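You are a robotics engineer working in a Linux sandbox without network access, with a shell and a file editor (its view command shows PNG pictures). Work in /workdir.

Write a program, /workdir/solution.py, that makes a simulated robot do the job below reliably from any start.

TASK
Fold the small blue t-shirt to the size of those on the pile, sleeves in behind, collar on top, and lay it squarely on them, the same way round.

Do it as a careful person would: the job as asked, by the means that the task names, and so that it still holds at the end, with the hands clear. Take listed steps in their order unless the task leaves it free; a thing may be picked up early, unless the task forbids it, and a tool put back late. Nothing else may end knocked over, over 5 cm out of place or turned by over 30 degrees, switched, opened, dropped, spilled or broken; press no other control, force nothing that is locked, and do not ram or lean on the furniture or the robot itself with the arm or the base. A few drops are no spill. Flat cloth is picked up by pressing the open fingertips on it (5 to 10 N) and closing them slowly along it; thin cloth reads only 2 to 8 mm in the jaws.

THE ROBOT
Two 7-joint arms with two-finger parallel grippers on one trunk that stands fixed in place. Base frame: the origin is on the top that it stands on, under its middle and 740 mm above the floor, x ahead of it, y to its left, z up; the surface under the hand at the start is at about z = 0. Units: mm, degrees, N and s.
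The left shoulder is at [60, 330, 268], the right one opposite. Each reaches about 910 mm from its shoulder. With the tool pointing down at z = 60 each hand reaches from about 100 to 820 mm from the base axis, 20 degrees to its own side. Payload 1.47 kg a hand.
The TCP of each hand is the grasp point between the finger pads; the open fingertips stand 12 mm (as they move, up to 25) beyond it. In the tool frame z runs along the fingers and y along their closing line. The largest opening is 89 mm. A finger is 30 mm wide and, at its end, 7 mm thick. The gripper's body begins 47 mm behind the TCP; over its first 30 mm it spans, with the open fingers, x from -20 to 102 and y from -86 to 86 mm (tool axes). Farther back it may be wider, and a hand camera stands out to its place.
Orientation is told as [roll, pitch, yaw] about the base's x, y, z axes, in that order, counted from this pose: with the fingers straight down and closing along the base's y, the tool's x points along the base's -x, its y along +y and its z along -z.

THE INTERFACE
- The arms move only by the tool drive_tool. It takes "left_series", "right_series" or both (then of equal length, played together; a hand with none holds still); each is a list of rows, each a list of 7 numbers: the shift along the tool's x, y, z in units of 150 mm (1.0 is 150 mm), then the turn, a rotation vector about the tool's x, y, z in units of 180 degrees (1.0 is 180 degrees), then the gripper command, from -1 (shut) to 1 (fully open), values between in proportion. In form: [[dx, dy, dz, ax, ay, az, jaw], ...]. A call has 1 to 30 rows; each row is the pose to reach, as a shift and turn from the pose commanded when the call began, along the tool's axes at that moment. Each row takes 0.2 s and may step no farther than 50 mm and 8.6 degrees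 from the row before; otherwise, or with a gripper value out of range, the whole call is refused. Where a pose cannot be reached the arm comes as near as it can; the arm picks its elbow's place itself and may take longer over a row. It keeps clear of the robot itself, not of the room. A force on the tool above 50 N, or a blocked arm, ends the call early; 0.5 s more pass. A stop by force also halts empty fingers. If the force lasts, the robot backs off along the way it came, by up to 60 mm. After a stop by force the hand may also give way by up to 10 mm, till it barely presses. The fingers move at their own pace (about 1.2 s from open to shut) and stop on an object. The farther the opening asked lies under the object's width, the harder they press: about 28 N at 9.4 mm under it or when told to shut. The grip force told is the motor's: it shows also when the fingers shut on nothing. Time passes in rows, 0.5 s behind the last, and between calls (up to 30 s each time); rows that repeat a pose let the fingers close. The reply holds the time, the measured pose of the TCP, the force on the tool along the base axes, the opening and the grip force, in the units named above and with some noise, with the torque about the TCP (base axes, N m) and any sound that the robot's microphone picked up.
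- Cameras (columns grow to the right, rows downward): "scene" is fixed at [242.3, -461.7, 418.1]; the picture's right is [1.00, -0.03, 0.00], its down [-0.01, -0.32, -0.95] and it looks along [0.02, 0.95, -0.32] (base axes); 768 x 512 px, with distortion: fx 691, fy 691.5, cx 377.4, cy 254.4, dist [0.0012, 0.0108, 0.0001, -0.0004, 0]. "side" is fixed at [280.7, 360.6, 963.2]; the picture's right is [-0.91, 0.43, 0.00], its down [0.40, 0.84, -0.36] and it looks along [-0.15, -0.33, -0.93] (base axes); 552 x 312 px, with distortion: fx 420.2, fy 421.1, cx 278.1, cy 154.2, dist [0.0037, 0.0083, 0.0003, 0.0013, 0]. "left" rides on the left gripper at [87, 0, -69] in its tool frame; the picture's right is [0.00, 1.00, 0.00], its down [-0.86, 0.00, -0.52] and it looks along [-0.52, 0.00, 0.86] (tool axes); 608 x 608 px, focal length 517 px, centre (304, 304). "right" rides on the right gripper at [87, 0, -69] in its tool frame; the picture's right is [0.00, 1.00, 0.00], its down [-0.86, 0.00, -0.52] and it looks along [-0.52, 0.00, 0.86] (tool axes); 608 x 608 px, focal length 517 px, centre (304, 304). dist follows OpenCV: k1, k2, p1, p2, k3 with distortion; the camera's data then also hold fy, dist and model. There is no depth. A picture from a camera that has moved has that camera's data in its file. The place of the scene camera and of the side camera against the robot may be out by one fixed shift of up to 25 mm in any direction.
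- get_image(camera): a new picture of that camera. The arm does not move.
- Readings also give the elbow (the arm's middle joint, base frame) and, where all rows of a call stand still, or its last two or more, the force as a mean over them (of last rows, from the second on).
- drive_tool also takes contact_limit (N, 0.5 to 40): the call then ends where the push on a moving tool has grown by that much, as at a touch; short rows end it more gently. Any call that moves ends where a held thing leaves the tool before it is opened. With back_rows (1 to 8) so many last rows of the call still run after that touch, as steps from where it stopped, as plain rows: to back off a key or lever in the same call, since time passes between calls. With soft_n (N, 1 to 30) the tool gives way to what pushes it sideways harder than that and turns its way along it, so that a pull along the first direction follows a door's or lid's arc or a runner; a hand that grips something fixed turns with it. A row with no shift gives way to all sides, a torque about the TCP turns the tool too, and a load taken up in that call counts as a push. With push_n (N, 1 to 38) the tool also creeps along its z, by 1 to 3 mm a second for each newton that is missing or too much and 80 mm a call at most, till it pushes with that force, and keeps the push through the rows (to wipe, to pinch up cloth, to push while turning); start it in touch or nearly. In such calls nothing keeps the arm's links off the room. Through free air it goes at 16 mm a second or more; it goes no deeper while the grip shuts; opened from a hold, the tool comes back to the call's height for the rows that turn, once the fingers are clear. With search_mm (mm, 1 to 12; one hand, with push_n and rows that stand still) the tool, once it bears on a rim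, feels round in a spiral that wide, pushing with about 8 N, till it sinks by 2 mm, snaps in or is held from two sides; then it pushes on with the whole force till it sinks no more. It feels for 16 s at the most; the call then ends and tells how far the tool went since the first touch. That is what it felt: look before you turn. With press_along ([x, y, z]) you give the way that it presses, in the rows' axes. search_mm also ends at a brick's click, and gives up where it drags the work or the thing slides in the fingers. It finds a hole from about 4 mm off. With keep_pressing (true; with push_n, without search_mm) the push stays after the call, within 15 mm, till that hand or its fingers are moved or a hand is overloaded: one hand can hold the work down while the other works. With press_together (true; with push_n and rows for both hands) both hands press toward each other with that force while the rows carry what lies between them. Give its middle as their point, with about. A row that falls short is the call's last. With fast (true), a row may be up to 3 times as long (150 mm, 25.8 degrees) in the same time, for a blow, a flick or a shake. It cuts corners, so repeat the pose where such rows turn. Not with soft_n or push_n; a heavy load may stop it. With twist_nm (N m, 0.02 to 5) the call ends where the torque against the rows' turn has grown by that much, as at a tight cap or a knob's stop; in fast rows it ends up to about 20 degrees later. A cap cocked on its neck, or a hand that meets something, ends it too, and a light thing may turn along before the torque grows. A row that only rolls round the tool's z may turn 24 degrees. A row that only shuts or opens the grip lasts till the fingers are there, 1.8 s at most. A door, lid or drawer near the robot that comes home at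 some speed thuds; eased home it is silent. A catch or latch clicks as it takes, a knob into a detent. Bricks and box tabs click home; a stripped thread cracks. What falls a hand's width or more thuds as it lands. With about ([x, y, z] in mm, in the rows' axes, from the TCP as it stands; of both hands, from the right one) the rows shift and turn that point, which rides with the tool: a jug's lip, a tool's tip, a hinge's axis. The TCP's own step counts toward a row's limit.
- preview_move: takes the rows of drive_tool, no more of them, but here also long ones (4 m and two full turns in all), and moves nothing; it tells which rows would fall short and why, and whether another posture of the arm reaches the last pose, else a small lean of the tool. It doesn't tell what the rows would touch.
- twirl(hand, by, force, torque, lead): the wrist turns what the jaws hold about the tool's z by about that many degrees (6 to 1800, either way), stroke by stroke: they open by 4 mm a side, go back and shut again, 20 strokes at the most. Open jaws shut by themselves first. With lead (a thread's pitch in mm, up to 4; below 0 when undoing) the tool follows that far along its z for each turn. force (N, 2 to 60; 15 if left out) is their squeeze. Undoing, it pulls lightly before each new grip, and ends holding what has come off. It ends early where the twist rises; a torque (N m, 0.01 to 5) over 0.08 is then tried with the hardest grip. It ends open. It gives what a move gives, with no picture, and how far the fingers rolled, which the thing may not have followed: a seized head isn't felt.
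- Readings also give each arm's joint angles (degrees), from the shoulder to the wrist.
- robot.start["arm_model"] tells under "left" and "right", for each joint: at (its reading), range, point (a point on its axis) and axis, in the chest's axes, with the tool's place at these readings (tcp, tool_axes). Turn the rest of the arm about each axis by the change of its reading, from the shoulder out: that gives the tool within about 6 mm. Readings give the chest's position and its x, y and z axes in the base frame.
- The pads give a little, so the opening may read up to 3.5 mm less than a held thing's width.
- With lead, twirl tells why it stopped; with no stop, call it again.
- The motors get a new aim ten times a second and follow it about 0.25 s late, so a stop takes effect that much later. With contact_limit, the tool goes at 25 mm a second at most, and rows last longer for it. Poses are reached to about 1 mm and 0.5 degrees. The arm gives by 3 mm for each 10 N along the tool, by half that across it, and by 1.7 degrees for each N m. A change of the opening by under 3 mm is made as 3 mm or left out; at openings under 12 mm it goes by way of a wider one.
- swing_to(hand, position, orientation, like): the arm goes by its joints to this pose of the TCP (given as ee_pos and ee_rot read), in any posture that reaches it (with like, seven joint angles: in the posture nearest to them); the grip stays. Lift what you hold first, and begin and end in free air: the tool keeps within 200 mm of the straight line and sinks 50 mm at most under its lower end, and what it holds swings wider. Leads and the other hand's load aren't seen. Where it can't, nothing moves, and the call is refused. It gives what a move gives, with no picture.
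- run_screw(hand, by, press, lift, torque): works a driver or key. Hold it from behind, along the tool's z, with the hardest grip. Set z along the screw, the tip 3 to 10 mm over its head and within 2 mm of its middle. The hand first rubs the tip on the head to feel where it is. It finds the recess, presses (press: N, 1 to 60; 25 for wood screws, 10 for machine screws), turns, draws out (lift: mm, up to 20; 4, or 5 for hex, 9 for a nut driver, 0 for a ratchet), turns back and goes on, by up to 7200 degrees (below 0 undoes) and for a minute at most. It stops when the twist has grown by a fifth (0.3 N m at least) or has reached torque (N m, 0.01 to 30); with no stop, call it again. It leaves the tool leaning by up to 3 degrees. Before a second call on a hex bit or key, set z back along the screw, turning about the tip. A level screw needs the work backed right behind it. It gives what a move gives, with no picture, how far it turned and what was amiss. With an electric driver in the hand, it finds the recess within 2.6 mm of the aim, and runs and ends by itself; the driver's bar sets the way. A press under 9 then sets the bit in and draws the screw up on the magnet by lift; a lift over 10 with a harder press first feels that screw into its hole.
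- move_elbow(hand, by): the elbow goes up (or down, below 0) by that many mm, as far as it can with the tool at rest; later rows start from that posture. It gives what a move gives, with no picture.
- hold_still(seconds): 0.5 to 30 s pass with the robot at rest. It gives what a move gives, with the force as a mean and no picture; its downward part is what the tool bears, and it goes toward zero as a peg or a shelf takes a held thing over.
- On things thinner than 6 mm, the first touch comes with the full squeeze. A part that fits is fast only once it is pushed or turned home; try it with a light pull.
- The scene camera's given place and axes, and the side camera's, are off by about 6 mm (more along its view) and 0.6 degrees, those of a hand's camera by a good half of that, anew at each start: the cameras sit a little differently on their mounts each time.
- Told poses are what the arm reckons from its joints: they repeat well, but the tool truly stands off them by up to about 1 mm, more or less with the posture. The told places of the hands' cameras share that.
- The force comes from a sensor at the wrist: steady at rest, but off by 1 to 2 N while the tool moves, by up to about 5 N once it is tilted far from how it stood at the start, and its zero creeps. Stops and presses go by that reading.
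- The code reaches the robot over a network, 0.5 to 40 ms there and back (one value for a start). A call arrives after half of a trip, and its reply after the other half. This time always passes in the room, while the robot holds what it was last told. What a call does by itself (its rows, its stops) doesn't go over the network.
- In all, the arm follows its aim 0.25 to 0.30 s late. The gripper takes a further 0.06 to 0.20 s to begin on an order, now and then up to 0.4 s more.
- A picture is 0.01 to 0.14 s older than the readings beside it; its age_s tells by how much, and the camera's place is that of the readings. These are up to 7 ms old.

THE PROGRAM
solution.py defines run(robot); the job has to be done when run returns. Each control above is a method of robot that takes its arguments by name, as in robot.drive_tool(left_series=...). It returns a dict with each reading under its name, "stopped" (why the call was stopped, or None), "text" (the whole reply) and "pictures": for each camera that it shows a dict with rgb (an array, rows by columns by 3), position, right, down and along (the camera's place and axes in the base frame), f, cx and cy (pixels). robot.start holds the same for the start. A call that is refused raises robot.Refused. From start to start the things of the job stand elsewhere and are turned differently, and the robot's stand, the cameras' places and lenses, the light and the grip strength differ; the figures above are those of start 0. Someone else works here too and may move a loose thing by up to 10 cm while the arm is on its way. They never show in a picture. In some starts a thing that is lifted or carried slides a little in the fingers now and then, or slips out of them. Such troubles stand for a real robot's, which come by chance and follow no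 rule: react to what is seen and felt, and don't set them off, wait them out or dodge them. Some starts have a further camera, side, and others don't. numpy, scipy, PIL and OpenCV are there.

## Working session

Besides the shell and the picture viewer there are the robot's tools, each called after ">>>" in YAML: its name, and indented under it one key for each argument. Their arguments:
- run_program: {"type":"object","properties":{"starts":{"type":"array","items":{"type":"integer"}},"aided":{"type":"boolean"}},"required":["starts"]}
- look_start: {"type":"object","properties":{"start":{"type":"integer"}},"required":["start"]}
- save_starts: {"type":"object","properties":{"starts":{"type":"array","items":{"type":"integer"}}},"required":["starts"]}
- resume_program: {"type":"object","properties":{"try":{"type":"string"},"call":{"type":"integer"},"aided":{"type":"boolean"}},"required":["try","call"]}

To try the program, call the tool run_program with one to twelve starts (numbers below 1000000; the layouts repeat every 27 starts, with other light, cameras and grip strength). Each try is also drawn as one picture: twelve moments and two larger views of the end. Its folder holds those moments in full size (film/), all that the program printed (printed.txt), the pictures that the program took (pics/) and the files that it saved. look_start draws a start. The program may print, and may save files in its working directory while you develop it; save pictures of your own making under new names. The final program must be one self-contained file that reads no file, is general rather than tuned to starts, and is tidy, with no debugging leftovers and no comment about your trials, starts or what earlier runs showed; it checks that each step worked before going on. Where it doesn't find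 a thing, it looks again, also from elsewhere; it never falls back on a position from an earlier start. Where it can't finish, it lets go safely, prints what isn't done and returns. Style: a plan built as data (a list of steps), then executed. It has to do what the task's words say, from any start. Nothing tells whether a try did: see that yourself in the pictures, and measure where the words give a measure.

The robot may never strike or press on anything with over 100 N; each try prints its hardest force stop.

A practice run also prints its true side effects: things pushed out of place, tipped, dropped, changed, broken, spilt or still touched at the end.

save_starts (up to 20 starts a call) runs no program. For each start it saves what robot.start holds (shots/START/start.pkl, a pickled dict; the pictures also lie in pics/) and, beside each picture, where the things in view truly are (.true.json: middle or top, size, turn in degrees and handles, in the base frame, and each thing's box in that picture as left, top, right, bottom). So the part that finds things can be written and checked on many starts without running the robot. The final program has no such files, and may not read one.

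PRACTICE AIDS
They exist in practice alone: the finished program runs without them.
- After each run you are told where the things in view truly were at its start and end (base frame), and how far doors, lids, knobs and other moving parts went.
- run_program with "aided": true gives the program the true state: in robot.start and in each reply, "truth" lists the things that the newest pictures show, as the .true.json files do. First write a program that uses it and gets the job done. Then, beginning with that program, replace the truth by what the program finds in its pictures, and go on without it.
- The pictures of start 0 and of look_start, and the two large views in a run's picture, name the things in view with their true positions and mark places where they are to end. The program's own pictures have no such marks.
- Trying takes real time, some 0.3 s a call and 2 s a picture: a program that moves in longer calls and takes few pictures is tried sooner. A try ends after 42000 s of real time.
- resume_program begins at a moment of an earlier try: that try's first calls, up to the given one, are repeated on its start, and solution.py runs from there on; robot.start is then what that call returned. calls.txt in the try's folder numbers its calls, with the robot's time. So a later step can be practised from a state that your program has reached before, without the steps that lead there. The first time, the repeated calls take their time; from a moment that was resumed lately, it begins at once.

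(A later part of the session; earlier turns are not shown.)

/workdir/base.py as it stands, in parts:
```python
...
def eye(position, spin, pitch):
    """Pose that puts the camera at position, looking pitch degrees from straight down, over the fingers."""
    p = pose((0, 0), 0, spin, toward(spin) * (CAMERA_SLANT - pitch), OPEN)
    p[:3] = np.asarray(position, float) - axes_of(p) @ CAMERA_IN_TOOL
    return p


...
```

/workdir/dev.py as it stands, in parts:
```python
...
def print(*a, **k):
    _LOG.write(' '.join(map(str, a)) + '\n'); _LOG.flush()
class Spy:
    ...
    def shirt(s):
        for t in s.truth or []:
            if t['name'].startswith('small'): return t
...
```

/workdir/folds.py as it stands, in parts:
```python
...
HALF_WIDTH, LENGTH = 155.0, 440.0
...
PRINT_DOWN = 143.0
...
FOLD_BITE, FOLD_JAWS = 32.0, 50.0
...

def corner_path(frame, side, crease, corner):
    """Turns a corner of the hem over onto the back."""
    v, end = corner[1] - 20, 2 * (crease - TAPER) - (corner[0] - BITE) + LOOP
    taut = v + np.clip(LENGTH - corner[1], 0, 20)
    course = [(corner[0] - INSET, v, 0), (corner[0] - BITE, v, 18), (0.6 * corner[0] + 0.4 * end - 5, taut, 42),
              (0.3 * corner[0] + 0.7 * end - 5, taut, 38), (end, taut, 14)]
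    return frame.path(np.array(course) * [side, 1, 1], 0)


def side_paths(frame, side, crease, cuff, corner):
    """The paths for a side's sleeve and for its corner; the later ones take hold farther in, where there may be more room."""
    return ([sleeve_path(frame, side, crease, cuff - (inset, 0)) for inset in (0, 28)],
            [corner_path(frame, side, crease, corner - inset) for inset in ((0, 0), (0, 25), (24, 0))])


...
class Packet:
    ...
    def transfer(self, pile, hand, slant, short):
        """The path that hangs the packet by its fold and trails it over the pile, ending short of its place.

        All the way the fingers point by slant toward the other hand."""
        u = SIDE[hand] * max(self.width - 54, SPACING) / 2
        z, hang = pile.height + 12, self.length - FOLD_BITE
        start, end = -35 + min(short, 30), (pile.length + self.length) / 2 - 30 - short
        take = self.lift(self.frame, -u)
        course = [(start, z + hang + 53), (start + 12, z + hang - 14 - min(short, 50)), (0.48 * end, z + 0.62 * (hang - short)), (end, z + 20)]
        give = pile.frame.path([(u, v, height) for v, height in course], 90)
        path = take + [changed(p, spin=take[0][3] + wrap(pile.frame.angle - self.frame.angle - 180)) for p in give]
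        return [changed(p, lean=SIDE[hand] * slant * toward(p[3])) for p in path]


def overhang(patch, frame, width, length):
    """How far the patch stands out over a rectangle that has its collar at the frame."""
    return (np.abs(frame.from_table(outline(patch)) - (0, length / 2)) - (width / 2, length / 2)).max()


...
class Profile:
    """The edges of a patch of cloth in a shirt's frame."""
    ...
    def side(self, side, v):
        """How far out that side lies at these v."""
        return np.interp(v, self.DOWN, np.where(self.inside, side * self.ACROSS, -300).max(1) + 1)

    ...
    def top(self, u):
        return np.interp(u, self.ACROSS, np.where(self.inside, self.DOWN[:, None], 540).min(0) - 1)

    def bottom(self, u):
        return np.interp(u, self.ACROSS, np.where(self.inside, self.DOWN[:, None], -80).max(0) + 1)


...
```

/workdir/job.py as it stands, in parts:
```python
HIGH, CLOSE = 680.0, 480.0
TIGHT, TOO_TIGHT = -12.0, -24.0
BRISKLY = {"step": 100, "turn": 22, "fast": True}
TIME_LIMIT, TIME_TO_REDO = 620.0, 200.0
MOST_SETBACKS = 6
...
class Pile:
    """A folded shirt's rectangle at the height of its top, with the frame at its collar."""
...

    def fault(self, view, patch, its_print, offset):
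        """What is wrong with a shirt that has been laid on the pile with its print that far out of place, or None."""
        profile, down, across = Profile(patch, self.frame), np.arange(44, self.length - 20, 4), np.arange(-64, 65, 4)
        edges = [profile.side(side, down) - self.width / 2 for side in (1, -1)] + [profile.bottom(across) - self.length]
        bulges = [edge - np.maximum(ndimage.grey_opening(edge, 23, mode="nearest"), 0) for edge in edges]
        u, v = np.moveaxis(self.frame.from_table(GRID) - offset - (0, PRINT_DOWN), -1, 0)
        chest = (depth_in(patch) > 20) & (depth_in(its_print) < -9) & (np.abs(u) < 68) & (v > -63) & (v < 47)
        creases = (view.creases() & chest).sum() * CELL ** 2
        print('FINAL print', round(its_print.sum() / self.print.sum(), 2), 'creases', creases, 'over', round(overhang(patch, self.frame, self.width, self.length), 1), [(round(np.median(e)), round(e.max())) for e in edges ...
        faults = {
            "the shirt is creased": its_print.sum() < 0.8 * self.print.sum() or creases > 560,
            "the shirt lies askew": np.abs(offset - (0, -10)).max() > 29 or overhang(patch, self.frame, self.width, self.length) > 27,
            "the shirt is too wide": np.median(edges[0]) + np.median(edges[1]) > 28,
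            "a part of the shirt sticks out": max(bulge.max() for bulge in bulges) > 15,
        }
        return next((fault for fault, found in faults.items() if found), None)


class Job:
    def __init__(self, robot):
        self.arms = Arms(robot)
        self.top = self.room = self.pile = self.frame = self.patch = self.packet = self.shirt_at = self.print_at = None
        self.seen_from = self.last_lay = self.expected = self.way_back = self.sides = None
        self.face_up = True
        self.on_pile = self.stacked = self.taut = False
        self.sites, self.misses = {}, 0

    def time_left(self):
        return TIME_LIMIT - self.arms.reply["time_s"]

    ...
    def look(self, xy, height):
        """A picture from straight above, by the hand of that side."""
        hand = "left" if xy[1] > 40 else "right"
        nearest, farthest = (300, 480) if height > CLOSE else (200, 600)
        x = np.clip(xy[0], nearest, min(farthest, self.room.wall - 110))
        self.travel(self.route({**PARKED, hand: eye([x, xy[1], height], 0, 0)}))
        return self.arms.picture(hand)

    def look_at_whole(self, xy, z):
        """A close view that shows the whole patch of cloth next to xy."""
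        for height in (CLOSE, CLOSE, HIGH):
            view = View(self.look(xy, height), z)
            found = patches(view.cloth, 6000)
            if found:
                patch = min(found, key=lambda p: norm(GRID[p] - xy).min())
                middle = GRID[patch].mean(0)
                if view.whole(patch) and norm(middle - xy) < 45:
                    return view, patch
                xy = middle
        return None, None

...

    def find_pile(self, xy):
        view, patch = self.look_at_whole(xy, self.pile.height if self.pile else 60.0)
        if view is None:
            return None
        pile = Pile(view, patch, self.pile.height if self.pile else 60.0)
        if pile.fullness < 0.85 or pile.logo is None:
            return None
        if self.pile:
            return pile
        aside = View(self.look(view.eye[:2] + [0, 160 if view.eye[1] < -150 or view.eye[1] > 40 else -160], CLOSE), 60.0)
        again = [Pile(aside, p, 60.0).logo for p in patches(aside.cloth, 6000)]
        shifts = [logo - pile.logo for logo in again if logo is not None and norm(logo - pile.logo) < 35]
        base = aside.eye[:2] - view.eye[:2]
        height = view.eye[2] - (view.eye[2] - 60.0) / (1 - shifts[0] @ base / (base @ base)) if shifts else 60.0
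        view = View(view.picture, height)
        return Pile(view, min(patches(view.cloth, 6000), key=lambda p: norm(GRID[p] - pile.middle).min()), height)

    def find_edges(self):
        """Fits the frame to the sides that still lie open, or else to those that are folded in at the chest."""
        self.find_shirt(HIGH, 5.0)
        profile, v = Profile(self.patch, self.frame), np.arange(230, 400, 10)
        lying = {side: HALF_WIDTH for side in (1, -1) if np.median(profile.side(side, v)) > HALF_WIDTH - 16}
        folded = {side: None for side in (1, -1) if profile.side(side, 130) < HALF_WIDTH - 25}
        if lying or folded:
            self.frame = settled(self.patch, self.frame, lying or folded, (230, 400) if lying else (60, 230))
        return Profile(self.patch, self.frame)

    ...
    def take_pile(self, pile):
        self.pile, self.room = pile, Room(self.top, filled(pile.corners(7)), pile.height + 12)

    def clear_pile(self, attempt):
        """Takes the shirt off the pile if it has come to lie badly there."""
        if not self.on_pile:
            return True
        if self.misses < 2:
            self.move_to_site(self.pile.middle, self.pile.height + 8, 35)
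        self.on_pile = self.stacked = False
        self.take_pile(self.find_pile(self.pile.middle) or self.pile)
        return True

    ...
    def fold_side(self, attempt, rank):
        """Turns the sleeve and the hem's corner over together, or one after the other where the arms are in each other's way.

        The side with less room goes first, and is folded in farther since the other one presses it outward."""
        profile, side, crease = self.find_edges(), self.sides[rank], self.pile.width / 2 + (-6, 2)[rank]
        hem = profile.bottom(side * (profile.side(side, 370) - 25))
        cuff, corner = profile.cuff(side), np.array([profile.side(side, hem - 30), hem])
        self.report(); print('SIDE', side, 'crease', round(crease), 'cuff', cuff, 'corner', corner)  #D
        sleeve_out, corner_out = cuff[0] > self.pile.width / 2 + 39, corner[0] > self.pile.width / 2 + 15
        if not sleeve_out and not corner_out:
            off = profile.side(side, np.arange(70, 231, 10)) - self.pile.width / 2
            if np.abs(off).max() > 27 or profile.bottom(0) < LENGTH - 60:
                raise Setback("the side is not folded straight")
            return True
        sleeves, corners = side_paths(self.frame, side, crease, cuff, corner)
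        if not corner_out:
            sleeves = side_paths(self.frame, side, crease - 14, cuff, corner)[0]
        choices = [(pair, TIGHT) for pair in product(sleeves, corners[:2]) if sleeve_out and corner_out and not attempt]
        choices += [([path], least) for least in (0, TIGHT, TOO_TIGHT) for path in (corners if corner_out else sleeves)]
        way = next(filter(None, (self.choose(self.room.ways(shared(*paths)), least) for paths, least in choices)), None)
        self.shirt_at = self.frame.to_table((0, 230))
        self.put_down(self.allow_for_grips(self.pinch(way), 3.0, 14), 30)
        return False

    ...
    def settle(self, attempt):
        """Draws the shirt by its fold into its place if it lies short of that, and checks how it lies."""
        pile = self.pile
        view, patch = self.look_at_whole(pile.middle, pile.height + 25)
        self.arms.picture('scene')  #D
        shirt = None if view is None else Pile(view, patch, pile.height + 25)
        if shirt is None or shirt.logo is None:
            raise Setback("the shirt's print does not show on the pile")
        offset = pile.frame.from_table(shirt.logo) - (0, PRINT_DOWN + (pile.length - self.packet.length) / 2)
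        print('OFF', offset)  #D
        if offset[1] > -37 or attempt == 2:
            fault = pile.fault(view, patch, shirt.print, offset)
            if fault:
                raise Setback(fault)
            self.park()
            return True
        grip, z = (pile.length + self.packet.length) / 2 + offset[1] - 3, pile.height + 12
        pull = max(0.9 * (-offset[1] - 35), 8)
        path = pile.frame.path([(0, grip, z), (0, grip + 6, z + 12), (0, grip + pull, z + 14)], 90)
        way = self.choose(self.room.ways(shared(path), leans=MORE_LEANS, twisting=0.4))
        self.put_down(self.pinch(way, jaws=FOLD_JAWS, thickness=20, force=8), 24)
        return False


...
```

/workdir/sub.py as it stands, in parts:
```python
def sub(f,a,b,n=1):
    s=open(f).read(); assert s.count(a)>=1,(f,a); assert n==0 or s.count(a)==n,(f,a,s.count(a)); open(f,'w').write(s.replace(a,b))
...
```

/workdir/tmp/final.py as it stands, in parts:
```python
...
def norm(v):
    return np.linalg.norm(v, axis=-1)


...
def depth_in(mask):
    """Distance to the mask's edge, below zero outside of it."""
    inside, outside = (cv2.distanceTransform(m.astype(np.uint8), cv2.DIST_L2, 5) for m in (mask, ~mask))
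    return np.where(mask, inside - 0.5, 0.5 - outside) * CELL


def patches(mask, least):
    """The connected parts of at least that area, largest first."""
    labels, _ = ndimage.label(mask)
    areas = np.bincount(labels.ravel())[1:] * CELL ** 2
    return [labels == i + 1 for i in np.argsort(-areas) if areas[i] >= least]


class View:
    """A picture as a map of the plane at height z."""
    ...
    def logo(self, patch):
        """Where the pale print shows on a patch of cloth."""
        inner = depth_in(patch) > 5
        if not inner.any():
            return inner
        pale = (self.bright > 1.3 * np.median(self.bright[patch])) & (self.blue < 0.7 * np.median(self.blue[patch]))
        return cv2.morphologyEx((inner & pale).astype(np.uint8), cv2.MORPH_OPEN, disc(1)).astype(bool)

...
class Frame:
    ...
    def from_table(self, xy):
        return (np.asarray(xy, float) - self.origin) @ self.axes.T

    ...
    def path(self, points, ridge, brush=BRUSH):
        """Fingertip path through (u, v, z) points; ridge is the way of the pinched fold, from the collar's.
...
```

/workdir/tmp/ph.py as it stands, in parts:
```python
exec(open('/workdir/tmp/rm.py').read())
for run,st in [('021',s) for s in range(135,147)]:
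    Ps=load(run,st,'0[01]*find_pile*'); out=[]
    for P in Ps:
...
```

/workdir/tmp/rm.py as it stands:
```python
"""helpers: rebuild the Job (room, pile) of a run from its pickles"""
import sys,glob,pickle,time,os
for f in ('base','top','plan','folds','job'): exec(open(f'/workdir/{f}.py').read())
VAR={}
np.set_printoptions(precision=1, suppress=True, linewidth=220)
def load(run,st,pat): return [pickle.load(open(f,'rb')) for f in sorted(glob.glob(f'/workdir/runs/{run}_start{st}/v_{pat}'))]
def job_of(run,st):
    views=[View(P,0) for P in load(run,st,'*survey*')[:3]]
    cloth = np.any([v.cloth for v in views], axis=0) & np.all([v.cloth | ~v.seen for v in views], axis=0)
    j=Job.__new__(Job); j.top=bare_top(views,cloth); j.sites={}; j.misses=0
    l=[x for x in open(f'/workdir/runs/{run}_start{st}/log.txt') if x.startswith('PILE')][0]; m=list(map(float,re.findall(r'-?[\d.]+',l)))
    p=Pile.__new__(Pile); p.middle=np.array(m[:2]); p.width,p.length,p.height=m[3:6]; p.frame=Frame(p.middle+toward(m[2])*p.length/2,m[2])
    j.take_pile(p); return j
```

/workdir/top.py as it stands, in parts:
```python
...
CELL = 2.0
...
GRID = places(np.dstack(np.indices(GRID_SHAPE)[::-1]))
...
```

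```bash
cd /workdir && cat > tmp/ph2.py <<'E'
exec(open('/workdir/tmp/rm.py').read())
for run,st in [('021',s) for s in range(135,147)]:
    fs=sorted(glob.glob(f'/workdir/runs/{run}_start{st}/v_0[01]*'))
    fs=[f for f in fs if 'find_pile' in f or 'look_at_whole' in f]
    out=[]
    for f in fs:
        P=pickle.load(open(f,'rb'))
        v=View(P,60)
        for p in patches(v.cloth,6000):
            q=Pile(v,p,60)
            out.append((os.path.basename(f)[:30],v.eye.round().tolist(),int(p.sum()*4),None if q.logo is None else (q.logo.round(1).tolist(),int(q.print.sum()*4)), int(v.logo(p).sum()*4)))
    print(st)
    for o in out: print('   ',o)
E
python3 tmp/ph2.py
```

```text
135
    ('v_007_find_pile_right.pkl', [308.0, -114.0, 478.0], 35780, ([280.6, -118.4], 3600), 3264)
    ('v_007_find_pile_right.pkl', [308.0, -114.0, 478.0], 12224, None, 0)
    ('v_009_find_pile_right.pkl', [307.0, -275.0, 479.0], 32972, ([281.5, -120.5], 3592), 3212)
136
    ('v_007_find_pile_right.pkl', [363.0, -299.0, 478.0], 36260, ([332.9, -302.3], 3716), 3360)
    ('v_007_find_pile_right.pkl', [363.0, -299.0, 478.0], 6340, None, 0)
    ('v_009_find_pile_right.pkl', [363.0, -138.0, 479.0], 30992, None, 0)
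    ('v_009_find_pile_right.pkl', [363.0, -138.0, 479.0], 23844, None, 0)
137
    ('v_007_find_pile_right.pkl', [270.0, -528.0, 479.0], 35596, ([185.8, -557.3], 3708), 3352)
    ('v_009_find_pile_right.pkl', [219.0, -546.0, 478.0], 35468, ([185.8, -556.8], 3700), 3340)
    ('v_011_find_pile_right.pkl', [218.0, -386.0, 480.0], 28848, None, 0)
    ('v_011_find_pile_right.pkl', [218.0, -386.0, 480.0], 14152, None, 0)
138
    ('v_007_find_pile_right.pkl', [378.0, -314.0, 478.0], 36472, ([345.5, -295.8], 3768), 3428)
    ('v_009_find_pile_right.pkl', [377.0, -152.0, 478.0], 29952, None, 0)
    ('v_009_find_pile_right.pkl', [377.0, -152.0, 478.0], 22488, None, 0)
139
    ('v_007_find_pile_right.pkl', [295.0, -519.0, 478.0], 35480, ([238.4, -509.5], 3308), 2792)
    ('v_009_find_pile_right.pkl', [294.0, -360.0, 478.0], 27064, None, 0)
    ('v_009_find_pile_right.pkl', [294.0, -360.0, 478.0], 21856, None, 0)
140
    ('v_007_find_pile_right.pkl', [212.0, 12.0, 479.0], 35808, ([201.1, 28.9], 3712), 3324)
    ('v_007_find_pile_right.pkl', [212.0, 12.0, 479.0], 10084, None, 0)
    ('v_009_find_pile_right.pkl', [211.0, -148.0, 479.0], 33948, ([200.7, 28.8], 3728), 3356)
141
    ('v_007_find_pile_right.pkl', [330.0, -259.0, 478.0], 35068, ([300.0, -259.4], 3520), 3188)
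    ('v_009_find_pile_right.pkl', [330.0, -99.0, 479.0], 30188, None, 0)
    ('v_009_find_pile_right.pkl', [330.0, -99.0, 479.0], 23308, None, 0)
142
    ('v_007_find_pile_right.pkl', [331.0, -213.0, 479.0], 35832, ([298.5, -196.7], 3712), 3376)
    ('v_009_find_pile_right.pkl', [330.0, -53.0, 479.0], 28984, None, 0)
    ('v_009_find_pile_right.pkl', [330.0, -53.0, 479.0], 16740, None, 0)
143
    ('v_007_find_pile_right.pkl', [444.0, -293.0, 478.0], 35168, ([413.8, -270.0], 3632), 3300)
    ('v_009_find_pile_right.pkl', [444.0, -134.0, 479.0], 32204, ([412.6, -268.5], 3596), 3252)
    ('v_009_find_pile_right.pkl', [444.0, -134.0, 479.0], 7276, None, 0)
144
    ('v_007_find_pile_right.pkl', [436.0, -129.0, 478.0], 33584, ([406.5, -113.4], 3488), 3168)
    ('v_007_find_pile_right.pkl', [436.0, -129.0, 478.0], 10936, None, 0)
    ('v_009_find_pile_right.pkl', [436.0, -287.0, 478.0], 28708, None, 0)
145
    ('v_007_find_pile_right.pkl', [260.0, -466.0, 478.0], 35540, ([206.3, -477.3], 3436), 3020)
    ('v_009_find_pile_right.pkl', [262.0, -307.0, 478.0], 26240, None, 0)
    ('v_009_find_pile_right.pkl', [262.0, -307.0, 478.0], 24460, None, 0)
146
    ('v_007_find_pile_right.pkl', [419.0, -42.0, 478.0], 35444, ([373.3, -39.9], 3668), 3336)
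    ('v_007_find_pile_right.pkl', [419.0, -42.0, 478.0], 14976, None, 0)
    ('v_009_find_pile_right.pkl', [419.0, -202.0, 478.0], 29876, None, 0)
```

```bash
cd /workdir && python3 - <<'E'
import json,glob
seen=[]
for d in sorted(glob.glob('/workdir/shots/*'),key=lambda s:int(s.split('/')[-1])):
    for f in glob.glob(d+'/pics/*.true.json'):
        t=[x for x in json.load(open(f))['things'] if x['name'].startswith('folded')]
        if t:
            seen.append((d.split('/')[-1],[ (x.get('top_z'),x.get('size'),x.get('centre',x.get('top'))) for x in t])); break
for s in seen: print(s)
E
grep -h '^PILE' runs/01[4-9]_*/log.txt runs/020_*/log.txt | awk '{print $(NF-3)}' | sort -n | uniq -c | tr '\n' ' '
```

```text
('0', [(None, [189.0, 229.0, 21.0], [315.0, -107.0, 52.0]), (None, [189.0, 229.0, 21.0], [318.0, -103.0, 31.0]), (None, [189.0, 229.0, 21.0], [316.0, -109.0, 10.0])])
('1', [(None, [189.0, 229.0, 21.0], [369.0, -292.0, 52.0]), (None, [189.0, 229.0, 21.0], [373.0, -286.0, 31.0]), (None, [189.0, 229.0, 21.0], [370.0, -292.0, 10.0])])
('2', [(None, [189.0, 229.0, 21.0], [228.0, -549.0, 52.0]), (None, [189.0, 229.0, 21.0], [231.0, -545.0, 31.0]), (None, [189.0, 229.0, 21.0], [229.0, -551.0, 10.0])])
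('3', [(None, [189.0, 229.0, 21.0], [378.0, -311.0, 52.0]), (None, [189.0, 229.0, 21.0], [384.0, -314.0, 31.0]), (None, [189.0, 229.0, 21.0], [377.0, -317.0, 10.0])])
('4', [(None, [189.0, 229.0, 21.0], [276.0, -517.0, 52.0]), (None, [189.0, 229.0, 21.0], [282.0, -518.0, 31.0])])
('5', [(None, [189.0, 229.0, 21.0], [231.0, 9.0, 52.0]), (None, [189.0, 229.0, 21.0], [236.0, 15.0, 31.0]), (None, [189.0, 229.0, 21.0], [228.0, 12.0, 10.0])])
('6', [(None, [189.0, 229.0, 21.0], [335.0, -256.0, 52.0]), (None, [189.0, 229.0, 21.0], [341.0, -245.0, 31.0]), (None, [189.0, 229.0, 21.0], [337.0, -252.0, 10.0])])
('7', [(None, [189.0, 229.0, 21.0], [336.0, -209.0, 52.0]), (None, [189.0, 229.0, 21.0], [342.0, -208.0, 31.0]), (None, [189.0, 229.0, 21.0], [334.0, -211.0, 10.0])])
('8', [(None, [189.0, 229.0, 21.0], [448.0, -291.0, 52.0]), (None, [189.0, 229.0, 21.0], [454.0, -287.0, 31.0]), (None, [189.0, 229.0, 21.0], [446.0, -289.0, 10.0])])
('9', [(None, [189.0, 229.0, 21.0], [435.0, -130.0, 52.0]), (None, [189.0, 229.0, 21.0], [440.0, -128.0, 31.0]), (None, [189.0, 229.0, 21.0], [432.0, -130.0, 10.0])])
('10', [(None, [189.0, 229.0, 21.0], [232.0, -480.0, 52.0]), (None, [189.0, 229.0, 21.0], [240.0, -474.0, 31.0])])
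('11', [(None, [189.0, 229.0, 21.0], [410.0, -46.0, 52.0]), (None, [189.0, 229.0, 21.0], [415.0, -43.0, 31.0]), (None, [189.0, 229.0, 21.0], [409.0, -51.0, 10.0])])
('12', [(None, [189.0, 229.0, 21.0], [290.0, -360.0, 52.0]), (None, [189.0, 229.0, 21.0], [296.0, -350.0, 31.0]), (None, [189.0, 229.0, 21.0], [292.0, -356.0, 10.0])])
('13', [(None, [189.0, 229.0, 21.0], [444.0, -165.0, 52.0]), (None, [189.0, 229.0, 21.0], [449.0, -158.0, 31.0]), (None, [189.0, 229.0, 21.0], [446.0, -164.0, 10.0])])
('14', [(None, [189.0, 229.0, 21.0], [290.0, -307.0, 52.0]), (None, [189.0, 229.0, 21.0], [292.0, -305.0, 31.0]), (None, [189.0, 229.0, 21.0], [290.0, -312.0, 10.0])])
('15', [(None, [189.0, 229.0, 21.0], [280.0, -231.0, 52.0]), (None, [189.0, 229.0, 21.0], [285.0, -233.0, 31.0]), (None, [189.0, 229.0, 21.0], [279.0, -240.0, 10.0])])
('16', [(None, [189.0, 229.0, 21.0], [418.0, -180.0, 52.0]), (None, [189.0, 229.0, 21.0], [422.0, -176.0, 31.0]), (None, [189.0, 229.0, 21.0], [419.0, -181.0, 10.0])])
('17', [(None, [189.0, 229.0, 21.0], [412.0, -370.0, 52.0]), (None, [189.0, 229.0, 21.0], [419.0, -361.0, 31.0]), (None, [189.0, 229.0, 21.0], [414.0, -369.0, 10.0])])
('18', [(None, [189.0, 229.0, 21.0], [290.0, -366.0, 52.0]), (None, [189.0, 229.0, 21.0], [292.0, -364.0, 31.0]), (None, [189.0, 229.0, 21.0], [290.0, -371.0, 10.0])])
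('19', [(None, [189.0, 229.0, 21.0], [278.0, -275.0, 52.0]), (None, [189.0, 229.0, 21.0], [286.0, -269.0, 31.0]), (None, [189.0, 229.0, 21.0], [279.0, -277.0, 10.0])])
('20', [(None, [189.0, 229.0, 21.0], [236.0, -215.0, 52.0]), (None, [189.0, 229.0, 21.0], [241.0, -217.0, 31.0]), (None, [189.0, 229.0, 21.0], [234.0, -213.0, 10.0])])
('21', [(None, [189.0, 229.0, 21.0], [349.0, -353.0, 52.0]), (None, [189.0, 229.0, 21.0], [352.0, -350.0, 31.0]), (None, [189.0, 229.0, 21.0], [350.0, -356.0, 10.0])])
('22', [(None, [189.0, 229.0, 21.0], [367.0, -391.0, 52.0]), (None, [189.0, 229.0, 21.0], [372.0, -383.0, 31.0]), (None, [189.0, 229.0, 21.0], [368.0, -388.0, 10.0])])
('23', [(None, [189.0, 229.0, 21.0], [464.0, -137.0, 52.0]), (None, [189.0, 229.0, 21.0], [470.0, -141.0, 31.0]), (None, [189.0, 229.0, 21.0], [463.0, -144.0, 10.0])])
('24', [(None, [189.0, 229.0, 21.0], [363.0, -308.0, 52.0]), (None, [189.0, 229.0, 21.0], [368.0, -299.0, 31.0]), (None, [189.0, 229.0, 21.0], [364.0, -305.0, 10.0])])
('25', [(None, [189.0, 229.0, 21.0], [349.0, -503.0, 52.0]), (None, [189.0, 229.0, 21.0], [352.0, -500.0, 31.0]), (None, [189.0, 229.0, 21.0], [350.0, -506.0, 10.0])])
('26', [(None, [189.0, 229.0, 21.0], [312.0, -250.0, 52.0]), (None, [189.0, 229.0, 21.0], [318.0, -239.0, 31.0]), (None, [189.0, 229.0, 21.0], [314.0, -247.0, 10.0])])
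('27', [(None, [189.0, 229.0, 21.0], [315.0, -107.0, 52.0]), (None, [189.0, 229.0, 21.0], [318.0, -103.0, 31.0]), (None, [189.0, 229.0, 21.0], [316.0, -109.0, 10.0])])
('28', [(None, [189.0, 229.0, 21.0], [369.0, -292.0, 52.0]), (None, [189.0, 229.0, 21.0], [373.0, -286.0, 31.0]), (None, [189.0, 229.0, 21.0], [370.0, -292.0, 10.0])])
      1 45.05957834053453       1 45.08080464707746       1 45.175827286499896       1 45.272091316127046       1 45.326527600596364       1 45.6456061422723       1 46.70479760635243       1 47.1339159754109       1 47.495517986274706       1 47.63710792104985       1 48.08476317955649       1 48.22487139533541       1 48.280508262397234       1 48.58373574607856       1 48.79632518119308       1 49.12838711562068       1 49.34900191719839       1 49.94505275968453       1 50.0107913182062       1 50.0738389994346       1 50.359547225776055       1 50.48905689912306       1 50.56087182825985       1 50.96984045442082       1 50.97091123164313       1 51.28413543126311       1 51.48504776145302       1 51.59306583456123       1 51.66196941599401       1 51.67595999259788       1 52.1225761141518       1 52.12814545471474       1 52.26192247716165       1 52.285650364021365       1 52.39494170355226       1 52.44307908548643       1 52.87407411934032       1 52.88467741555348       1 53.07324642691117       1 53.37659619715464       1 53.47491542785542       1 53.687781195186744       1 53.71366238655469       1 54.70607259236124       1 54.801134219468906       1 55.62849330324872       1 55.83112014373114       1 56.02265434136325       1 56.03595402667139       1 56.15029036379468       1 56.2193276417388       1 56.28951830023993       1 56.329354907171194       1 56.40294672389979       1 56.44901899008272       1 56.905607007759556       1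 56.98236193125405       1 57.20472170509646       1 57.25578445654435       1 57.26573931742507       1 57.539599167833444       1 57.77263287319198       1 58.0216740962872       1 58.47071141640748       1 58.65953574571046       1 59.194513221049704       1 59.368993664018035      12 60.0       1 60.26707968206591       1 60.537306579038614       1 60.68014703227175       1 60.718204702144135       1 60.79490692222538 
```

```bash
cd /workdir && cat tmp/tr.py; python3 tmp/tr.py 018 019 020 021 2>&1 | tail -60
```

```text
import sys,re,glob,numpy as np
num=lambda s:list(map(float,re.findall(r'-?\d+\.?\d*',s)))
R=[];S=[]
for run in sys.argv[1:]:
  for d in sorted(glob.glob(f'/workdir/runs/{run}_start*/')):
    try: L=open(d+'log.txt').read().split('\n')
    except: continue
    st=d.split('start')[1][:-1]; step=''; done=True; side=None; turned=0
    for l in L:
        if l.startswith('PILE'): pile=num(l)
        if l.startswith('STEP'): step=l[5:]
        if l.startswith('STEP fold the hem'): turned=0; ho=None
        if step.startswith('fold the hem') and ' put_down ' in l: ho=np.mean(num(' '.join(re.findall(r' o([\d.]+)',l))))
        if step.startswith('turn') and ' put_down ' in l: turned=num(re.findall(r' o([\d.]+)',l)[0])[0]
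        if l.startswith('STEP lay the'): done=False; way=[0]
        if l.startswith('PACKET'): p=num(l)
        if l.startswith('WAY'): way=num(l)
        if step.startswith('lay the') and ' put_down ' in l: o=num(' '.join(re.findall(r' o([\d.]+)',l)))
        if l.startswith('OFF') and not done:
            done=True; f=num(l); print(run,st,'short',way[0],'P',p[:2],'hem o',ho,'turn o',turned,'o',o,'off',f,'pure',round(f[1]+(pile[4]-p[1])/2))
            if way[0]==0 and len(o)==2: R.append((f[1],f[1]+(pile[4]-p[1])/2,np.mean(o),p[1],ho,turned,f[0],o[0]-o[1]))
R=np.array(R); print(len(R),R.mean(0).round(1))
for cols in([2],[3],[4],[5],[2,3,4]):
    A=np.c_[np.ones(len(R)),R[:,cols]-R[:,cols].mean(0)]; y=R[:,1]; c=np.linalg.lstsq(A,y,rcond=None)[0]; print(cols,c.round(2),y.std().round(1),(y-A@c).std().round(1))
print(np.corrcoef(R[:,6],R[:,7])[0,1])
020 110 short 125.0 P [170.0, 217.0] hem o 2.9000000000000004 turn o 4.3 o [4.7, 4.7] off [8.0, -55.0] pure -57
020 112 short 45.0 P [178.0, 213.0] hem o 3.2 turn o 4.8 o [5.6, 6.8] off [-1.0, -21.0] pure -21
020 113 short 0.0 P [176.0, 229.0] hem o 2.0 turn o 4.0 o [3.2, 5.6] off [24.0, -15.0] pure -21
020 117 short 0.0 P [188.0, 219.0] hem o 2.75 turn o 2.4 o [6.0, 4.3] off [17.0, 6.0] pure 3
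020 118 short 85.0 P [172.0, 217.0] hem o 1.95 turn o 3.7 o [8.1, 7.1] off [17.0, -95.0] pure -98
020 119 short 0.0 P [166.0, 223.0] hem o 1.95 turn o 3.9 o [5.5, 4.3] off [17.0, -28.0] pure -33
020 121 short 0.0 P [202.0, 219.0] hem o 2.95 turn o 3.7 o [6.5, 6.5] off [-1.0, 6.0] pure 3
020 128 short 0.0 P [180.0, 209.0] hem o 3.2 turn o 4.9 o [5.7, 5.7] off [13.0, -10.0] pure -6
020 133 short 0.0 P [198.0, 225.0] hem o 2.6 turn o 3.6 o [5.2, 4.8] off [21.0, 4.0] pure 0
021 135 short 0.0 P [196.0, 217.0] hem o 2.5 turn o 3.6 o [4.0, 5.7] off [3.9, -12.1] pure -12
021 136 short 0.0 P [182.0, 215.0] hem o 2.65 turn o 4.0 o [4.0, 6.5] off [-14.5, -7.2] pure -7
021 137 short 125.0 P [178.0, 219.0] hem o 2.5999999999999996 turn o 4.7 o [4.7, 6.0] off [-8.4, -85.6] pure -88
021 138 short 0.0 P [168.0, 221.0] hem o 3.8 turn o 6.4 o [3.6, 4.0] off [-1.9, -11.3] pure -13
021 139 short 20.0 P [182.0, 221.0] hem o 2.2 turn o 3.6 o [4.7, 6.1] off [-11.2, -28.7] pure -32
021 140 short 0.0 P [186.0, 215.0] hem o 2.2 turn o 4.4 o [6.4, 7.2] off [3.5, 3.0] pure 3
021 141 short 0.0 P [162.0, 215.0] hem o 2.55 turn o 3.5 o [7.2, 4.8] off [14.5, -10.4] pure -12
021 142 short 0.0 P [180.0, 221.0] hem o 3.0 turn o 3.6 o [7.3, 5.9] off [-2.8, 14.1] pure 11
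021 143 short 0.0 P [174.0, 237.0] hem o 1.75 turn o 4.5 o [6.7, 6.4] off [22.4, 4.8] pure -6
021 144 short 0.0 P [168.0, 233.0] hem o 4.25 turn o 7.5 o [6.0, 7.5] off [0.8, 42.2] pure 30
021 144 short 0.0 P [162.0, 231.0] hem o 4.65 turn o 7.2 o [6.5, 5.5] off [2.4, 19.4] pure 8
021 145 short 45.0 P [196.0, 225.0] hem o 3.0 turn o 0 o [2.0, 4.8] off [-36.2, -74.2] pure -79
021 146 short 0.0 P [180.0, 207.0] hem o 2.55 turn o 0 o [3.9, 5.9] off [-39.9, -33.0] pure -30
16 [-1.70e+00 -5.10e+00  5.60e+00  2.21e+02  2.80e+00  4.20e+00  5.00e+00
 -2.00e-01]
[2] [-5.06 11.44] 15.1 11.2
[3] [-5.06  0.69] 15.1 14.1
[4] [-5.06 11.5 ] 15.1 12.2
[5] [-5.06  4.85] 15.1 12.6
[2, 3, 4] [-5.06  9.83  0.33  9.63] 15.1 7.5
0.4349044752360171
```

```bash
cd /workdir && for r in 014 015 016 017 018 019 020 021; do echo -n "$r: "; grep -h '^PILE' runs/${r}_*/log.txt | awk '{printf "%.0f(%.0f) ", $(NF-3), $(NF-4)}'; echo; done; sed -n 372,380p job.py; diff <(sed -n '/def find_cloth/,/return/p' old9/top.py) <(sed -n '/def find_cloth/,/return/p' top.py)
```

```text
014: 45(217) 60(212) 57(216) 52(214) 57(216) 45(216) 50(214) 54(215) 58(216) 52(215) 52(216) 50(217) 
015: 45(217) 60(213) 56(218) 52(214) 58(215) 45(216) 50(214) 54(215) 59(215) 51(215) 51(216) 49(217) 
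016: 46(218) 60(213) 56(217) 53(213) 56(216) 47(215) 51(213) 53(215) 56(217) 51(215) 52(215) 49(218) 
017: 48(216) 56(217) 59(215) 47(217) 61(216) 49(218) 48(215) 51(216) 52(215) 56(216) 61(215) 48(218) 
018: 57(215) 55(216) 52(218) 58(214) 47(217) 52(216) 49(216) 57(215) 52(216) 55(218) 50(215) 61(215) 
019: 56(215) 59(216) 58(215) 45(215) 53(215) 53(216) 60(217) 56(217) 60(212) 56(213) 57(217) 56(215) 
020: 50(217) 60(213) 60(213) 53(217) 60(212) 60(210) 60(214) 60(212) 61(216) 48(218) 60(209) 60(216) 
021: 55(217) 60(216) 60(214) 60(217) 60(215) 60(215) 60(213) 60(215) 56(216) 60(209) 60(215) 60(214) 
        """Lifts the pinched shirt, draws it taut and lays it out."""
        self.carry({hand: path[:3] for hand, path in paths.items()}, 48)
        width = self.draw_taut(widest) if self.holding(HANDS) else HEM_GRIP
        spins = {h: self.arms.at[h][3] for h in HANDS}
        spare, paths = self.room.fit(lay.paths(width), spins, pinch=False)
        while spare < 0 and width > HEM_GRIP + 10:
            width -= 20
            spare, paths = self.room.fit(lay.paths(width), spins, pinch=False)
        print('LAY', 0, round(width), spare)  #D
```

```bash
cd /workdir && cat sub.py && cat > tmp/e34.py <<'E'
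import sys; sys.path.insert(0,'/workdir')
from sub import sub, cut
J='/workdir/job.py'; F='/workdir/folds.py'
s=open(J).read()
a=s.index('    def find_pile(self, xy):'); b=s.index('    def find_edges(self):')
s=s[:a]+'''    def find_pile(self, xy):
        """The pile next to xy, or None. The first time, its height is measured by how its print shifts from one view to another."""
        z = self.pile.height if self.pile else PILE_GUESS
        view, patch = self.look_at_whole(xy, z)
        pile = view and Pile(view, patch, z)
        if pile is None or pile.fullness < 0.85 or pile.logo is None:
            return None
        if self.pile:
            return pile
        for shift in (110, 70):
            aside = View(self.look(view.eye[:2] + (0, -shift if -80 < view.eye[1] <= 40 else shift), CLOSE), z)
            again = [Pile(aside, part, z).logo for part in patches(aside.cloth, 6000)]
            shifts = [logo - pile.logo for logo in again if logo is not None and norm(logo - pile.logo) < 35]
            if shifts:
                base = aside.eye[:2] - view.eye[:2]
                height = view.eye[2] - (view.eye[2] - z) / (1 - shifts[0] @ base / (base @ base))
                view = View(view.picture, height)
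                return Pile(view, min(patches(view.cloth, 6000), key=lambda part: norm(GRID[part] - pile.middle).min()), height)
        return None

'''+s[b:]
a=s.index('    def fault(self'); b=s.index('class Job:')
s=s[:a]+'''    def fault(self, view, patch, shirt, slack):
        """What is wrong with a shirt that has been laid on the pile, or None; slack widens the limits by so many mm."""
        profile, down, across = Profile(patch, self.frame), np.arange(44, self.length - 20, 4), np.arange(-64, 65, 4)
        edges = [profile.side(side, down) - self.width / 2 for side in (1, -1)] + [profile.bottom(across) - self.length]
        bulges = [edge - np.maximum(ndimage.grey_opening(edge, 23, mode="nearest"), 0) for edge in edges]
        wider = np.median(edges[0]) + np.median(edges[1])
        longer = np.median(edges[2]) - profile.top(across).min()
        print_at = self.frame.from_table(shirt.logo)
        u, v = np.moveaxis(self.frame.from_table(GRID) - print_at, -1, 0)
        chest = (depth_in(patch) > 20) & (depth_in(shirt.print) < -9) & (np.abs(u) < 68) & (v > -63) & (v < 47)
        creases = (view.creases() & chest).sum() * CELL ** 2
        astray = max(abs(print_at[0]) - 22, abs(print_at[1] - PRINT_DOWN + 9) - 26, overhang(patch, self.frame, self.width, self.length) - 21)
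        print('FINAL slack', slack, 'print', round(shirt.print.sum() / self.print.sum(), 2), 'at', print_at - (0, PRINT_DOWN), 'creases', creases, 'over', round(overhang(patch, self.frame, self.width, self.length), 1), [(round(np.median(e)), round(e.max())) for e in edges], 'wider', round(wider), 'longer', round(longer), 'bulges', [round(b.max()) for b in bulges])  #D
        faults = {
            "the shirt is creased": shirt.print.sum() < (0.85 - 0.01 * slack) * self.print.sum() or creases > 450 + 20 * slack,
            "the shirt lies askew": astray > slack,
            "the shirt is too large": wider > 22 + slack or longer > 36 + slack,
            "a part of the shirt sticks out": max(bulge.max() for bulge in bulges) > 12 + slack / 2,
        }
        return next((fault for fault, found in faults.items() if found), None)


'''+s[b:]
open(J,'w').write(s)
sub(J,'''fault = pile.fault(view, patch, shirt.print, offset)''','''fault = pile.fault(view, patch, shirt, 6 * (1 - self.time_left() / TIME_LIMIT) ** 2)''')
sub(J,'TIME_LIMIT, TIME_TO_REDO = 620.0, 200.0','PILE_GUESS = 55.0\nTIME_LIMIT, TIME_TO_REDO = 700.0, 220.0')
sub(J,'''        choices += [([path], least) for least in (0, TIGHT, TOO_TIGHT) for path in (corners if corner_out else sleeves)]''',
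'''        alone = side_paths(self.frame, side, crease, cuff, corner, slack=15 * sleeve_out)[1] if corner_out else sleeves
        choices += [([path], least) for least in (0, TIGHT, TOO_TIGHT) for path in alone]''')
sub(F,'''def corner_path(frame, side, crease, corner):
    """Turns a corner of the hem over onto the back."""''','''def corner_path(frame, side, crease, corner, slack=0.0):
    """Turns a corner of the hem over onto the back, giving way toward the collar by slack."""''')
sub(F,'taut = v + np.clip(LENGTH - corner[1], 0, 20)','taut = v + np.clip(LENGTH - corner[1], 0, 20) - slack')
sub(F,'def side_paths(frame, side, crease, cuff, corner):','def side_paths(frame, side, crease, cuff, corner, slack=0.0):')
sub(F,'[corner_path(frame, side, crease, corner - inset) for','[corner_path(frame, side, crease, corner - inset, slack) for')
sub(F,'z, hang = pile.height + 12, self.length - FOLD_BITE','z, hang = pile.height + 14, self.length - FOLD_BITE')
E
python3 tmp/e34.py; cat tmp/f1.py tmp/f3.py
```

```text
def sub(f,a,b,n=1):
    s=open(f).read(); assert s.count(a)>=1,(f,a); assert n==0 or s.count(a)==n,(f,a,s.count(a)); open(f,'w').write(s.replace(a,b))
def cut(f,a,b,new):
    s=open(f).read(); i=s.index(a); j=s.index(b,i); open(f,'w').write(s[:i]+new+s[j:])
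import sys,glob,pickle,os
sys.path.insert(0,'/workdir')
src=''.join(open('/workdir/'+f).read() for f in('base.py','top.py','plan.py','folds.py','job.py')); exec(src)
np.set_printoptions(precision=1,suppress=True,linewidth=200)
def samples():
    for d in sorted(glob.glob('/workdir/runs/0[1-3][0-9]_start*/')):
        if d[14:17]<'014': continue
        fs=sorted(glob.glob(d+'v_*settle_[lr]*'))
        if not fs or not os.path.exists(d+'log.txt'): continue
        l=[x for x in open(d+'log.txt') if x.startswith('PILE')][0]; m=re.findall(r'-?[\d.]+',l); h=float(m[5])
        f0=[f for f in sorted(glob.glob(d+'v_*find_pile*')) if os.path.basename(f)<os.path.basename(fs[0])][-1]
        v=View(pickle.load(open(f0,'rb')),h); p=min(patches(v.cloth,6000),key=lambda p:norm(GRID[p].mean(0)-[float(m[0]),float(m[1])]))
        pile=Pile(v,p,h)
        if abs(wrap(pile.frame.angle-float(m[2])))>20: continue
        yield d[14:17]+':'+d.split('start')[1][:-1],pile,v,p,pickle.load(open(fs[-1],'rb'))
if __name__=='__main__':
    pickle.dump([(n,pile.__dict__|{'frame':(pile.frame.origin,pile.frame.angle)},v.picture,P) for n,pile,v,p,P in samples()],open('/workdir/tmp/finals.pkl','wb'))
    print([s[0] for s in pickle.load(open('/workdir/tmp/finals.pkl','rb'))])
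exec(open('/workdir/tmp/f2.py').read().split("if __name__")[0])
for n,pile,P0,P in load():
    z=pile.height+25; view=View(P,z); patch=min(patches(view.cloth,6000),key=lambda p:norm(GRID[p].mean(0)-pile.middle))
    v0=View(P0,pile.height); p0=min(patches(v0.cloth,6000),key=lambda p:norm(GRID[p].mean(0)-pile.middle)); pile=Pile(v0,p0,pile.height)
    s=Pile(view,patch,z); print(n,end=' ')
    if s.logo is None: print('no logo'); continue
    print('    ->',pile.fault(view,patch,s.print,pile.frame.from_table(s.logo)-(0,143)))
```

```bash
cd /workdir && cat > tmp/e35.py <<'E'
import sys; sys.path.insert(0,'/workdir')
from sub import sub, cut
J='/workdir/job.py'
sub(J,'shirt, 6 * (1 - self.time_left() / TIME_LIMIT) ** 2)','shirt, 3 * self.lays_undone if self.time_left() > TIME_TO_REDO else 6)')
sub(J,'self.sites, self.misses = {}, 0','self.sites, self.misses, self.lays_undone = {}, 0, 0')
sub(J,'''        self.on_pile = self.stacked = False
        self.take_pile(''','''        self.on_pile = self.stacked = False
        self.lays_undone += 1
        self.take_pile(''')
E
python3 tmp/e35.py; sed -i 's/pile.fault(view,patch,s.print,pile.frame.from_table(s.logo)-(0,143))/pile.fault(view,patch,s,0)/' tmp/f3.py; python3 tmp/f1.py >/dev/null; python3 tmp/f3.py | paste - - | sed 's/FINAL slack 0//' | awk '{print}' | cut -c1-210
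```

```text
020:110  print 0.83 at [6.2 2.4] creases 472.0 over 18.6 [(3, 17), (-5, 5), (13, 19)] wider -3 longer 24 bulges [10, 5, 10]	    -> the shirt is creased
020:112  print 0.94 at [13.4  0.4] creases 116.0 over 16.5 [(0, 18), (-2, 8), (12, 14)] wider -1 longer 9 bulges [12, 4, 2]	    -> None
020:113  print 0.91 at [ 23.8 -21.4] creases 136.0 over 21.6 [(14, 22), (-6, -4), (-2, 2)] wider 9 longer 17 bulges [4, -4, 2]	    -> the shirt lies askew
020:117  print 0.96 at [16.5  2.3] creases 244.0 over 16.5 [(9, 17), (1, 5), (3, 5)] wider 10 longer 8 bulges [6, 2, 2]	    -> None
020:118  print 0.89 at [ 8.5 11.8] creases 108.0 over 27.6 [(1, 9), (11, 19), (24, 28)] wider 13 longer 27 bulges [4, 12, 8]	    -> the shirt lies askew
020:119  print 0.93 at [-1.   7.8] creases 272.0 over 32.0 [(-1, 9), (5, 9), (23, 33)] wider 4 longer 26 bulges [9, 2, 16]	    -> the shirt lies askew
020:121  print 0.87 at [-1.4  2.5] creases 348.0 over 26.4 [(9, 13), (21, 27), (5, 9)] wider 29 longer 6 bulges [6, 4, 4]	    -> the shirt lies askew
020:128  print 0.94 at [13.1 -5.6] creases 192.0 over 17.7 [(9, 19), (-7, -3), (2, 10)] wider 2 longer 15 bulges [6, -3, 6]	    -> None
020:133  print 0.94 at [20.7 -0.4] creases 12.0 over 19.5 [(6, 12), (12, 16), (13, 21)] wider 19 longer 18 bulges [6, 4, 4]	    -> None
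021:135  print 0.94 at [  3.9 -12.1] creases 32.0 over 16.5 [(12, 18), (4, 8), (-4, 0)] wider 17 longer 7 bulges [6, 2, 0]	    -> None
021:136  print 0.95 at [-14.5  -6.7] creases 408.0 over 10.5 [(-1, 1), (1, 13), (3, 7)] wider 0 longer 6 bulges [1, 4, 6]	    -> None
021:137  print 0.91 at [ -2.4 -11.2] creases 4.0 over 12.3 [(4, 6), (-4, 2), (3, 7)] wider 1 longer 16 bulges [2, 2, 2]	    -> None
021:138  print 0.9 at [ -1.9 -13.1] creases 84.0 over 17.3 [(4, 18), (0, 12), (-8, -2)] wider 4 longer 3 bulges [10, 6, -2]	    -> None
021:139  print 1.06 at [-11.2 -31.9] creases 8.0 over 14.0 [(-4, 4), (2, 12), (-8, -6)] wider -3 longer 7 bulges [4, 6, -6]	    -> None
021:140  print 0.94 at [3.5 2.9] creases 48.0 over 21.6 [(7, 15), (17, 23), (8, 14)] wider 25 longer 11 bulges [6, 8, 10]	    -> the shirt lies askew
021:141  print 0.98 at [ 14.5 -11.5] creases 0.0 over 16.2 [(0, 4), (-6, -2), (10, 18)] wider -5 longer 21 bulges [4, -2, 12]	    -> None
021:142  print 0.9 at [-2.8 10.9] creases 164.0 over 12.1 [(3, 9), (3, 7), (12, 14)] wider 7 longer 7 bulges [8, 2, 2]	    -> None
021:143  print 0.96 at [22.4 -5.4] creases 60.0 over 24.9 [(12, 18), (-8, -6), (22, 26)] wider 3 longer 37 bulges [6, -6, 6]	    -> the shirt lies askew
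021:144  print 0.91 at [2.7 7.9] creases 204.0 over 17.5 [(5, 19), (-3, 5), (2, 4)] wider 1 longer -3 bulges [10, 4, 2]	    -> None
021:145  print 0.92 at [-33.5 -30.7] creases 48.0 over 29.1 [(9, 17), (15, 27), (-8, -6)] wider 25 longer 7 bulges [4, 4, -6]	    -> the shirt lies askew
021:146  print 0.96 at [-39.9 -29.6] creases 264.0 over 19.4 [(12, 20), (10, 14), (-5, -5)] wider 22 longer 2 bulges [12, 6, -5]	    -> the shirt lies askew
```

```bash
cd /workdir && ./mk.sh base.py top.py plan.py folds.py job.py var.py && cat tmp/t5.py | head -60 && timeout 560 python3 tmp/t5.py 0 9 13 2 2>&1 | tail -60
```

```text
"""Offline dry run with a drawn shirt that follows the steps."""
import os,sys,time; sys.path.insert(0,'/workdir')
exec(open('/workdir/tmp/p1.py').read().split("if __name__")[0])
os.chdir('/workdir/tmp')
from fake import Fake
exec(open('/workdir/solution.py').read())
J={}
_init=Job.__init__
def init(self,r): _init(self,r); J['j']=self; J['stage']=0
Job.__init__=init
_pd=Job.put_down
def pd(self,*a):
    f=sys._getframe(1); n=f.f_code.co_name; _pd(self,*a); k=J['stage']
    if n=='lay_out': J['lay']=f.f_locals['lay']; J['stage']=min(k+1,2)
    if n=='fold_side': J['stage']=3+f.f_locals['rank']; J['first']=self.sides[0]
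    if n in('fold_hem','turn_round'): J['stage']=5; J['packet']=self.frame
    if n=='stack': J['stage']=7
Job.put_down=pd
src=pickle.load(open('/workdir/runs/007_start24/v_003_run_left.pkl','rb')); sv=View(src,8); heap=outline(min(patches(sv.cloth,9000),key=lambda p:norm(GRID[p].mean(0)-[325,50])))-[325,50]
s1=pickle.load(open('/workdir/runs/007_start24/v_015_look_left.pkl','rb')); laid=Frame((260+417,113),0).from_table(outline(patches(View(s1,5).cloth,9000)[0]))
def draw(st):
    room,pf,T=truth_room(st); w=WALL.get(st,782); yb=YB[st]; c=np.array(T['own_corners'])[:,:2]; ang=heading(np.array(T['neck'][:2])-T['centre'][:2])-80.5
    def pics(s,P,h):
        im=np.full((608,608,3),(190,165,115),np.uint8)
        def poly(pts,z,col): cv2.fillPoly(im,[np.clip(project(P,np.c_[pts,np.full(len(pts),z)]),-3000,3000).astype(np.int32)],col)
        poly(rect((w-306,yb),250,200,0),30,(120,90,40)); poly(rect((w,0),20,3000,0),0,(20,20,20)); poly(rect((w-61,yb+10),100,160,0),0,(250,250,250))
        B=(55,70,110); k=J["stage"]; f=J["lay"].frame if k else None; f=J['packet'] if k==5 else f
        circ=np.array([0,143])+32*toward(np.arange(0,360,20))
        for z in(0,30,62): poly(pf.to_table([(94,0),(94,229),(-94,229),(-94,0)]),z,B)
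        poly(pf.to_table(circ),62,(220,220,215))
        if k==0: poly(turned(heap,ang)+T['centre'][:2],8,B)
        elif k==1: poly(f.to_table(laid),4,B)
        elif k<6:
            S=resample(SHAPE,4)
            if k>=3: S[:,0]=np.minimum(S[:,0],90-12*S[:,1]/445)
            if k>=4: S[:,0]=np.maximum(S[:,0],-90+12*S[:,1]/445)
            if k>=3: S[:,0]*=J['first']
            if k>=5: S[:,1]=np.minimum(S[:,1],215)
            poly(f.to_table(S),4,B)
        return im
    return pics
for st in map(int,sys.argv[1:]):
    F=Fake(st,draw(st)); t=time.time(); _LOG=open(f'log{st}.txt','w'); VAR.clear(); VARIANTS.clear(); VAR.update(eval(os.environ.get("V","{}"))); run(F); _LOG.flush()
    L=open(f'log{st}.txt').read().split('\n'); builtins.print(st,f"cpu {time.time()-t:.0f} sim {F.st['time_s']:.0f}",' '.join(l.split()[0][:1]+':'+(l.split()[-1][:5] if l[:3]=='LAY' else l[8:] if l[:4]=='SETB' else l.split()[1]) for l in L if l[:4] in('LAY ','FIT ','SETB','NOWA','CRAS','FINA')),[l for l in L if l[:4]=='SITE'])
0 cpu 43 sim 144 F:-12 L:-12.3 F:-12 L:-11.9 N:-95 N:-98 N:-95 N:-98 F:14 F:22 N:-4 F:15 F:-4 F:17 F:5 F:slack ['SITE [614.7 278.3] -5 [-3.9 -9.6 -8.5 25. ]']
9 cpu 41 sim 132 F:-5 L:-4.14 F:-5 L:0.880 N:-116 N:-118 N:-115 N:-117 F:18 F:16 F:14 F:22 F:5 F:slack ['SITE [653.2 245.5] -11 [ 2.9  8.6  0.  19.2]']
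13 cpu 39 sim 132 F:4 L:4.0 F:4 L:4.0 N:-115 N:-116 N:-110 N:-112 F:22 F:12 F:15 F:18 F:5 F:slack ['SITE [666.5 206.5] -15 [12.   8.9  0.  15. ]']
2 cpu 22 sim 129 F:10 L:10.70 F:10 L:11.25 F:16 F:25 F:23 F:24 F:-6 F:slack ['SITE [ 607.8 -115.9] -15 [17.6 17.1 19.9 25. ]']
```

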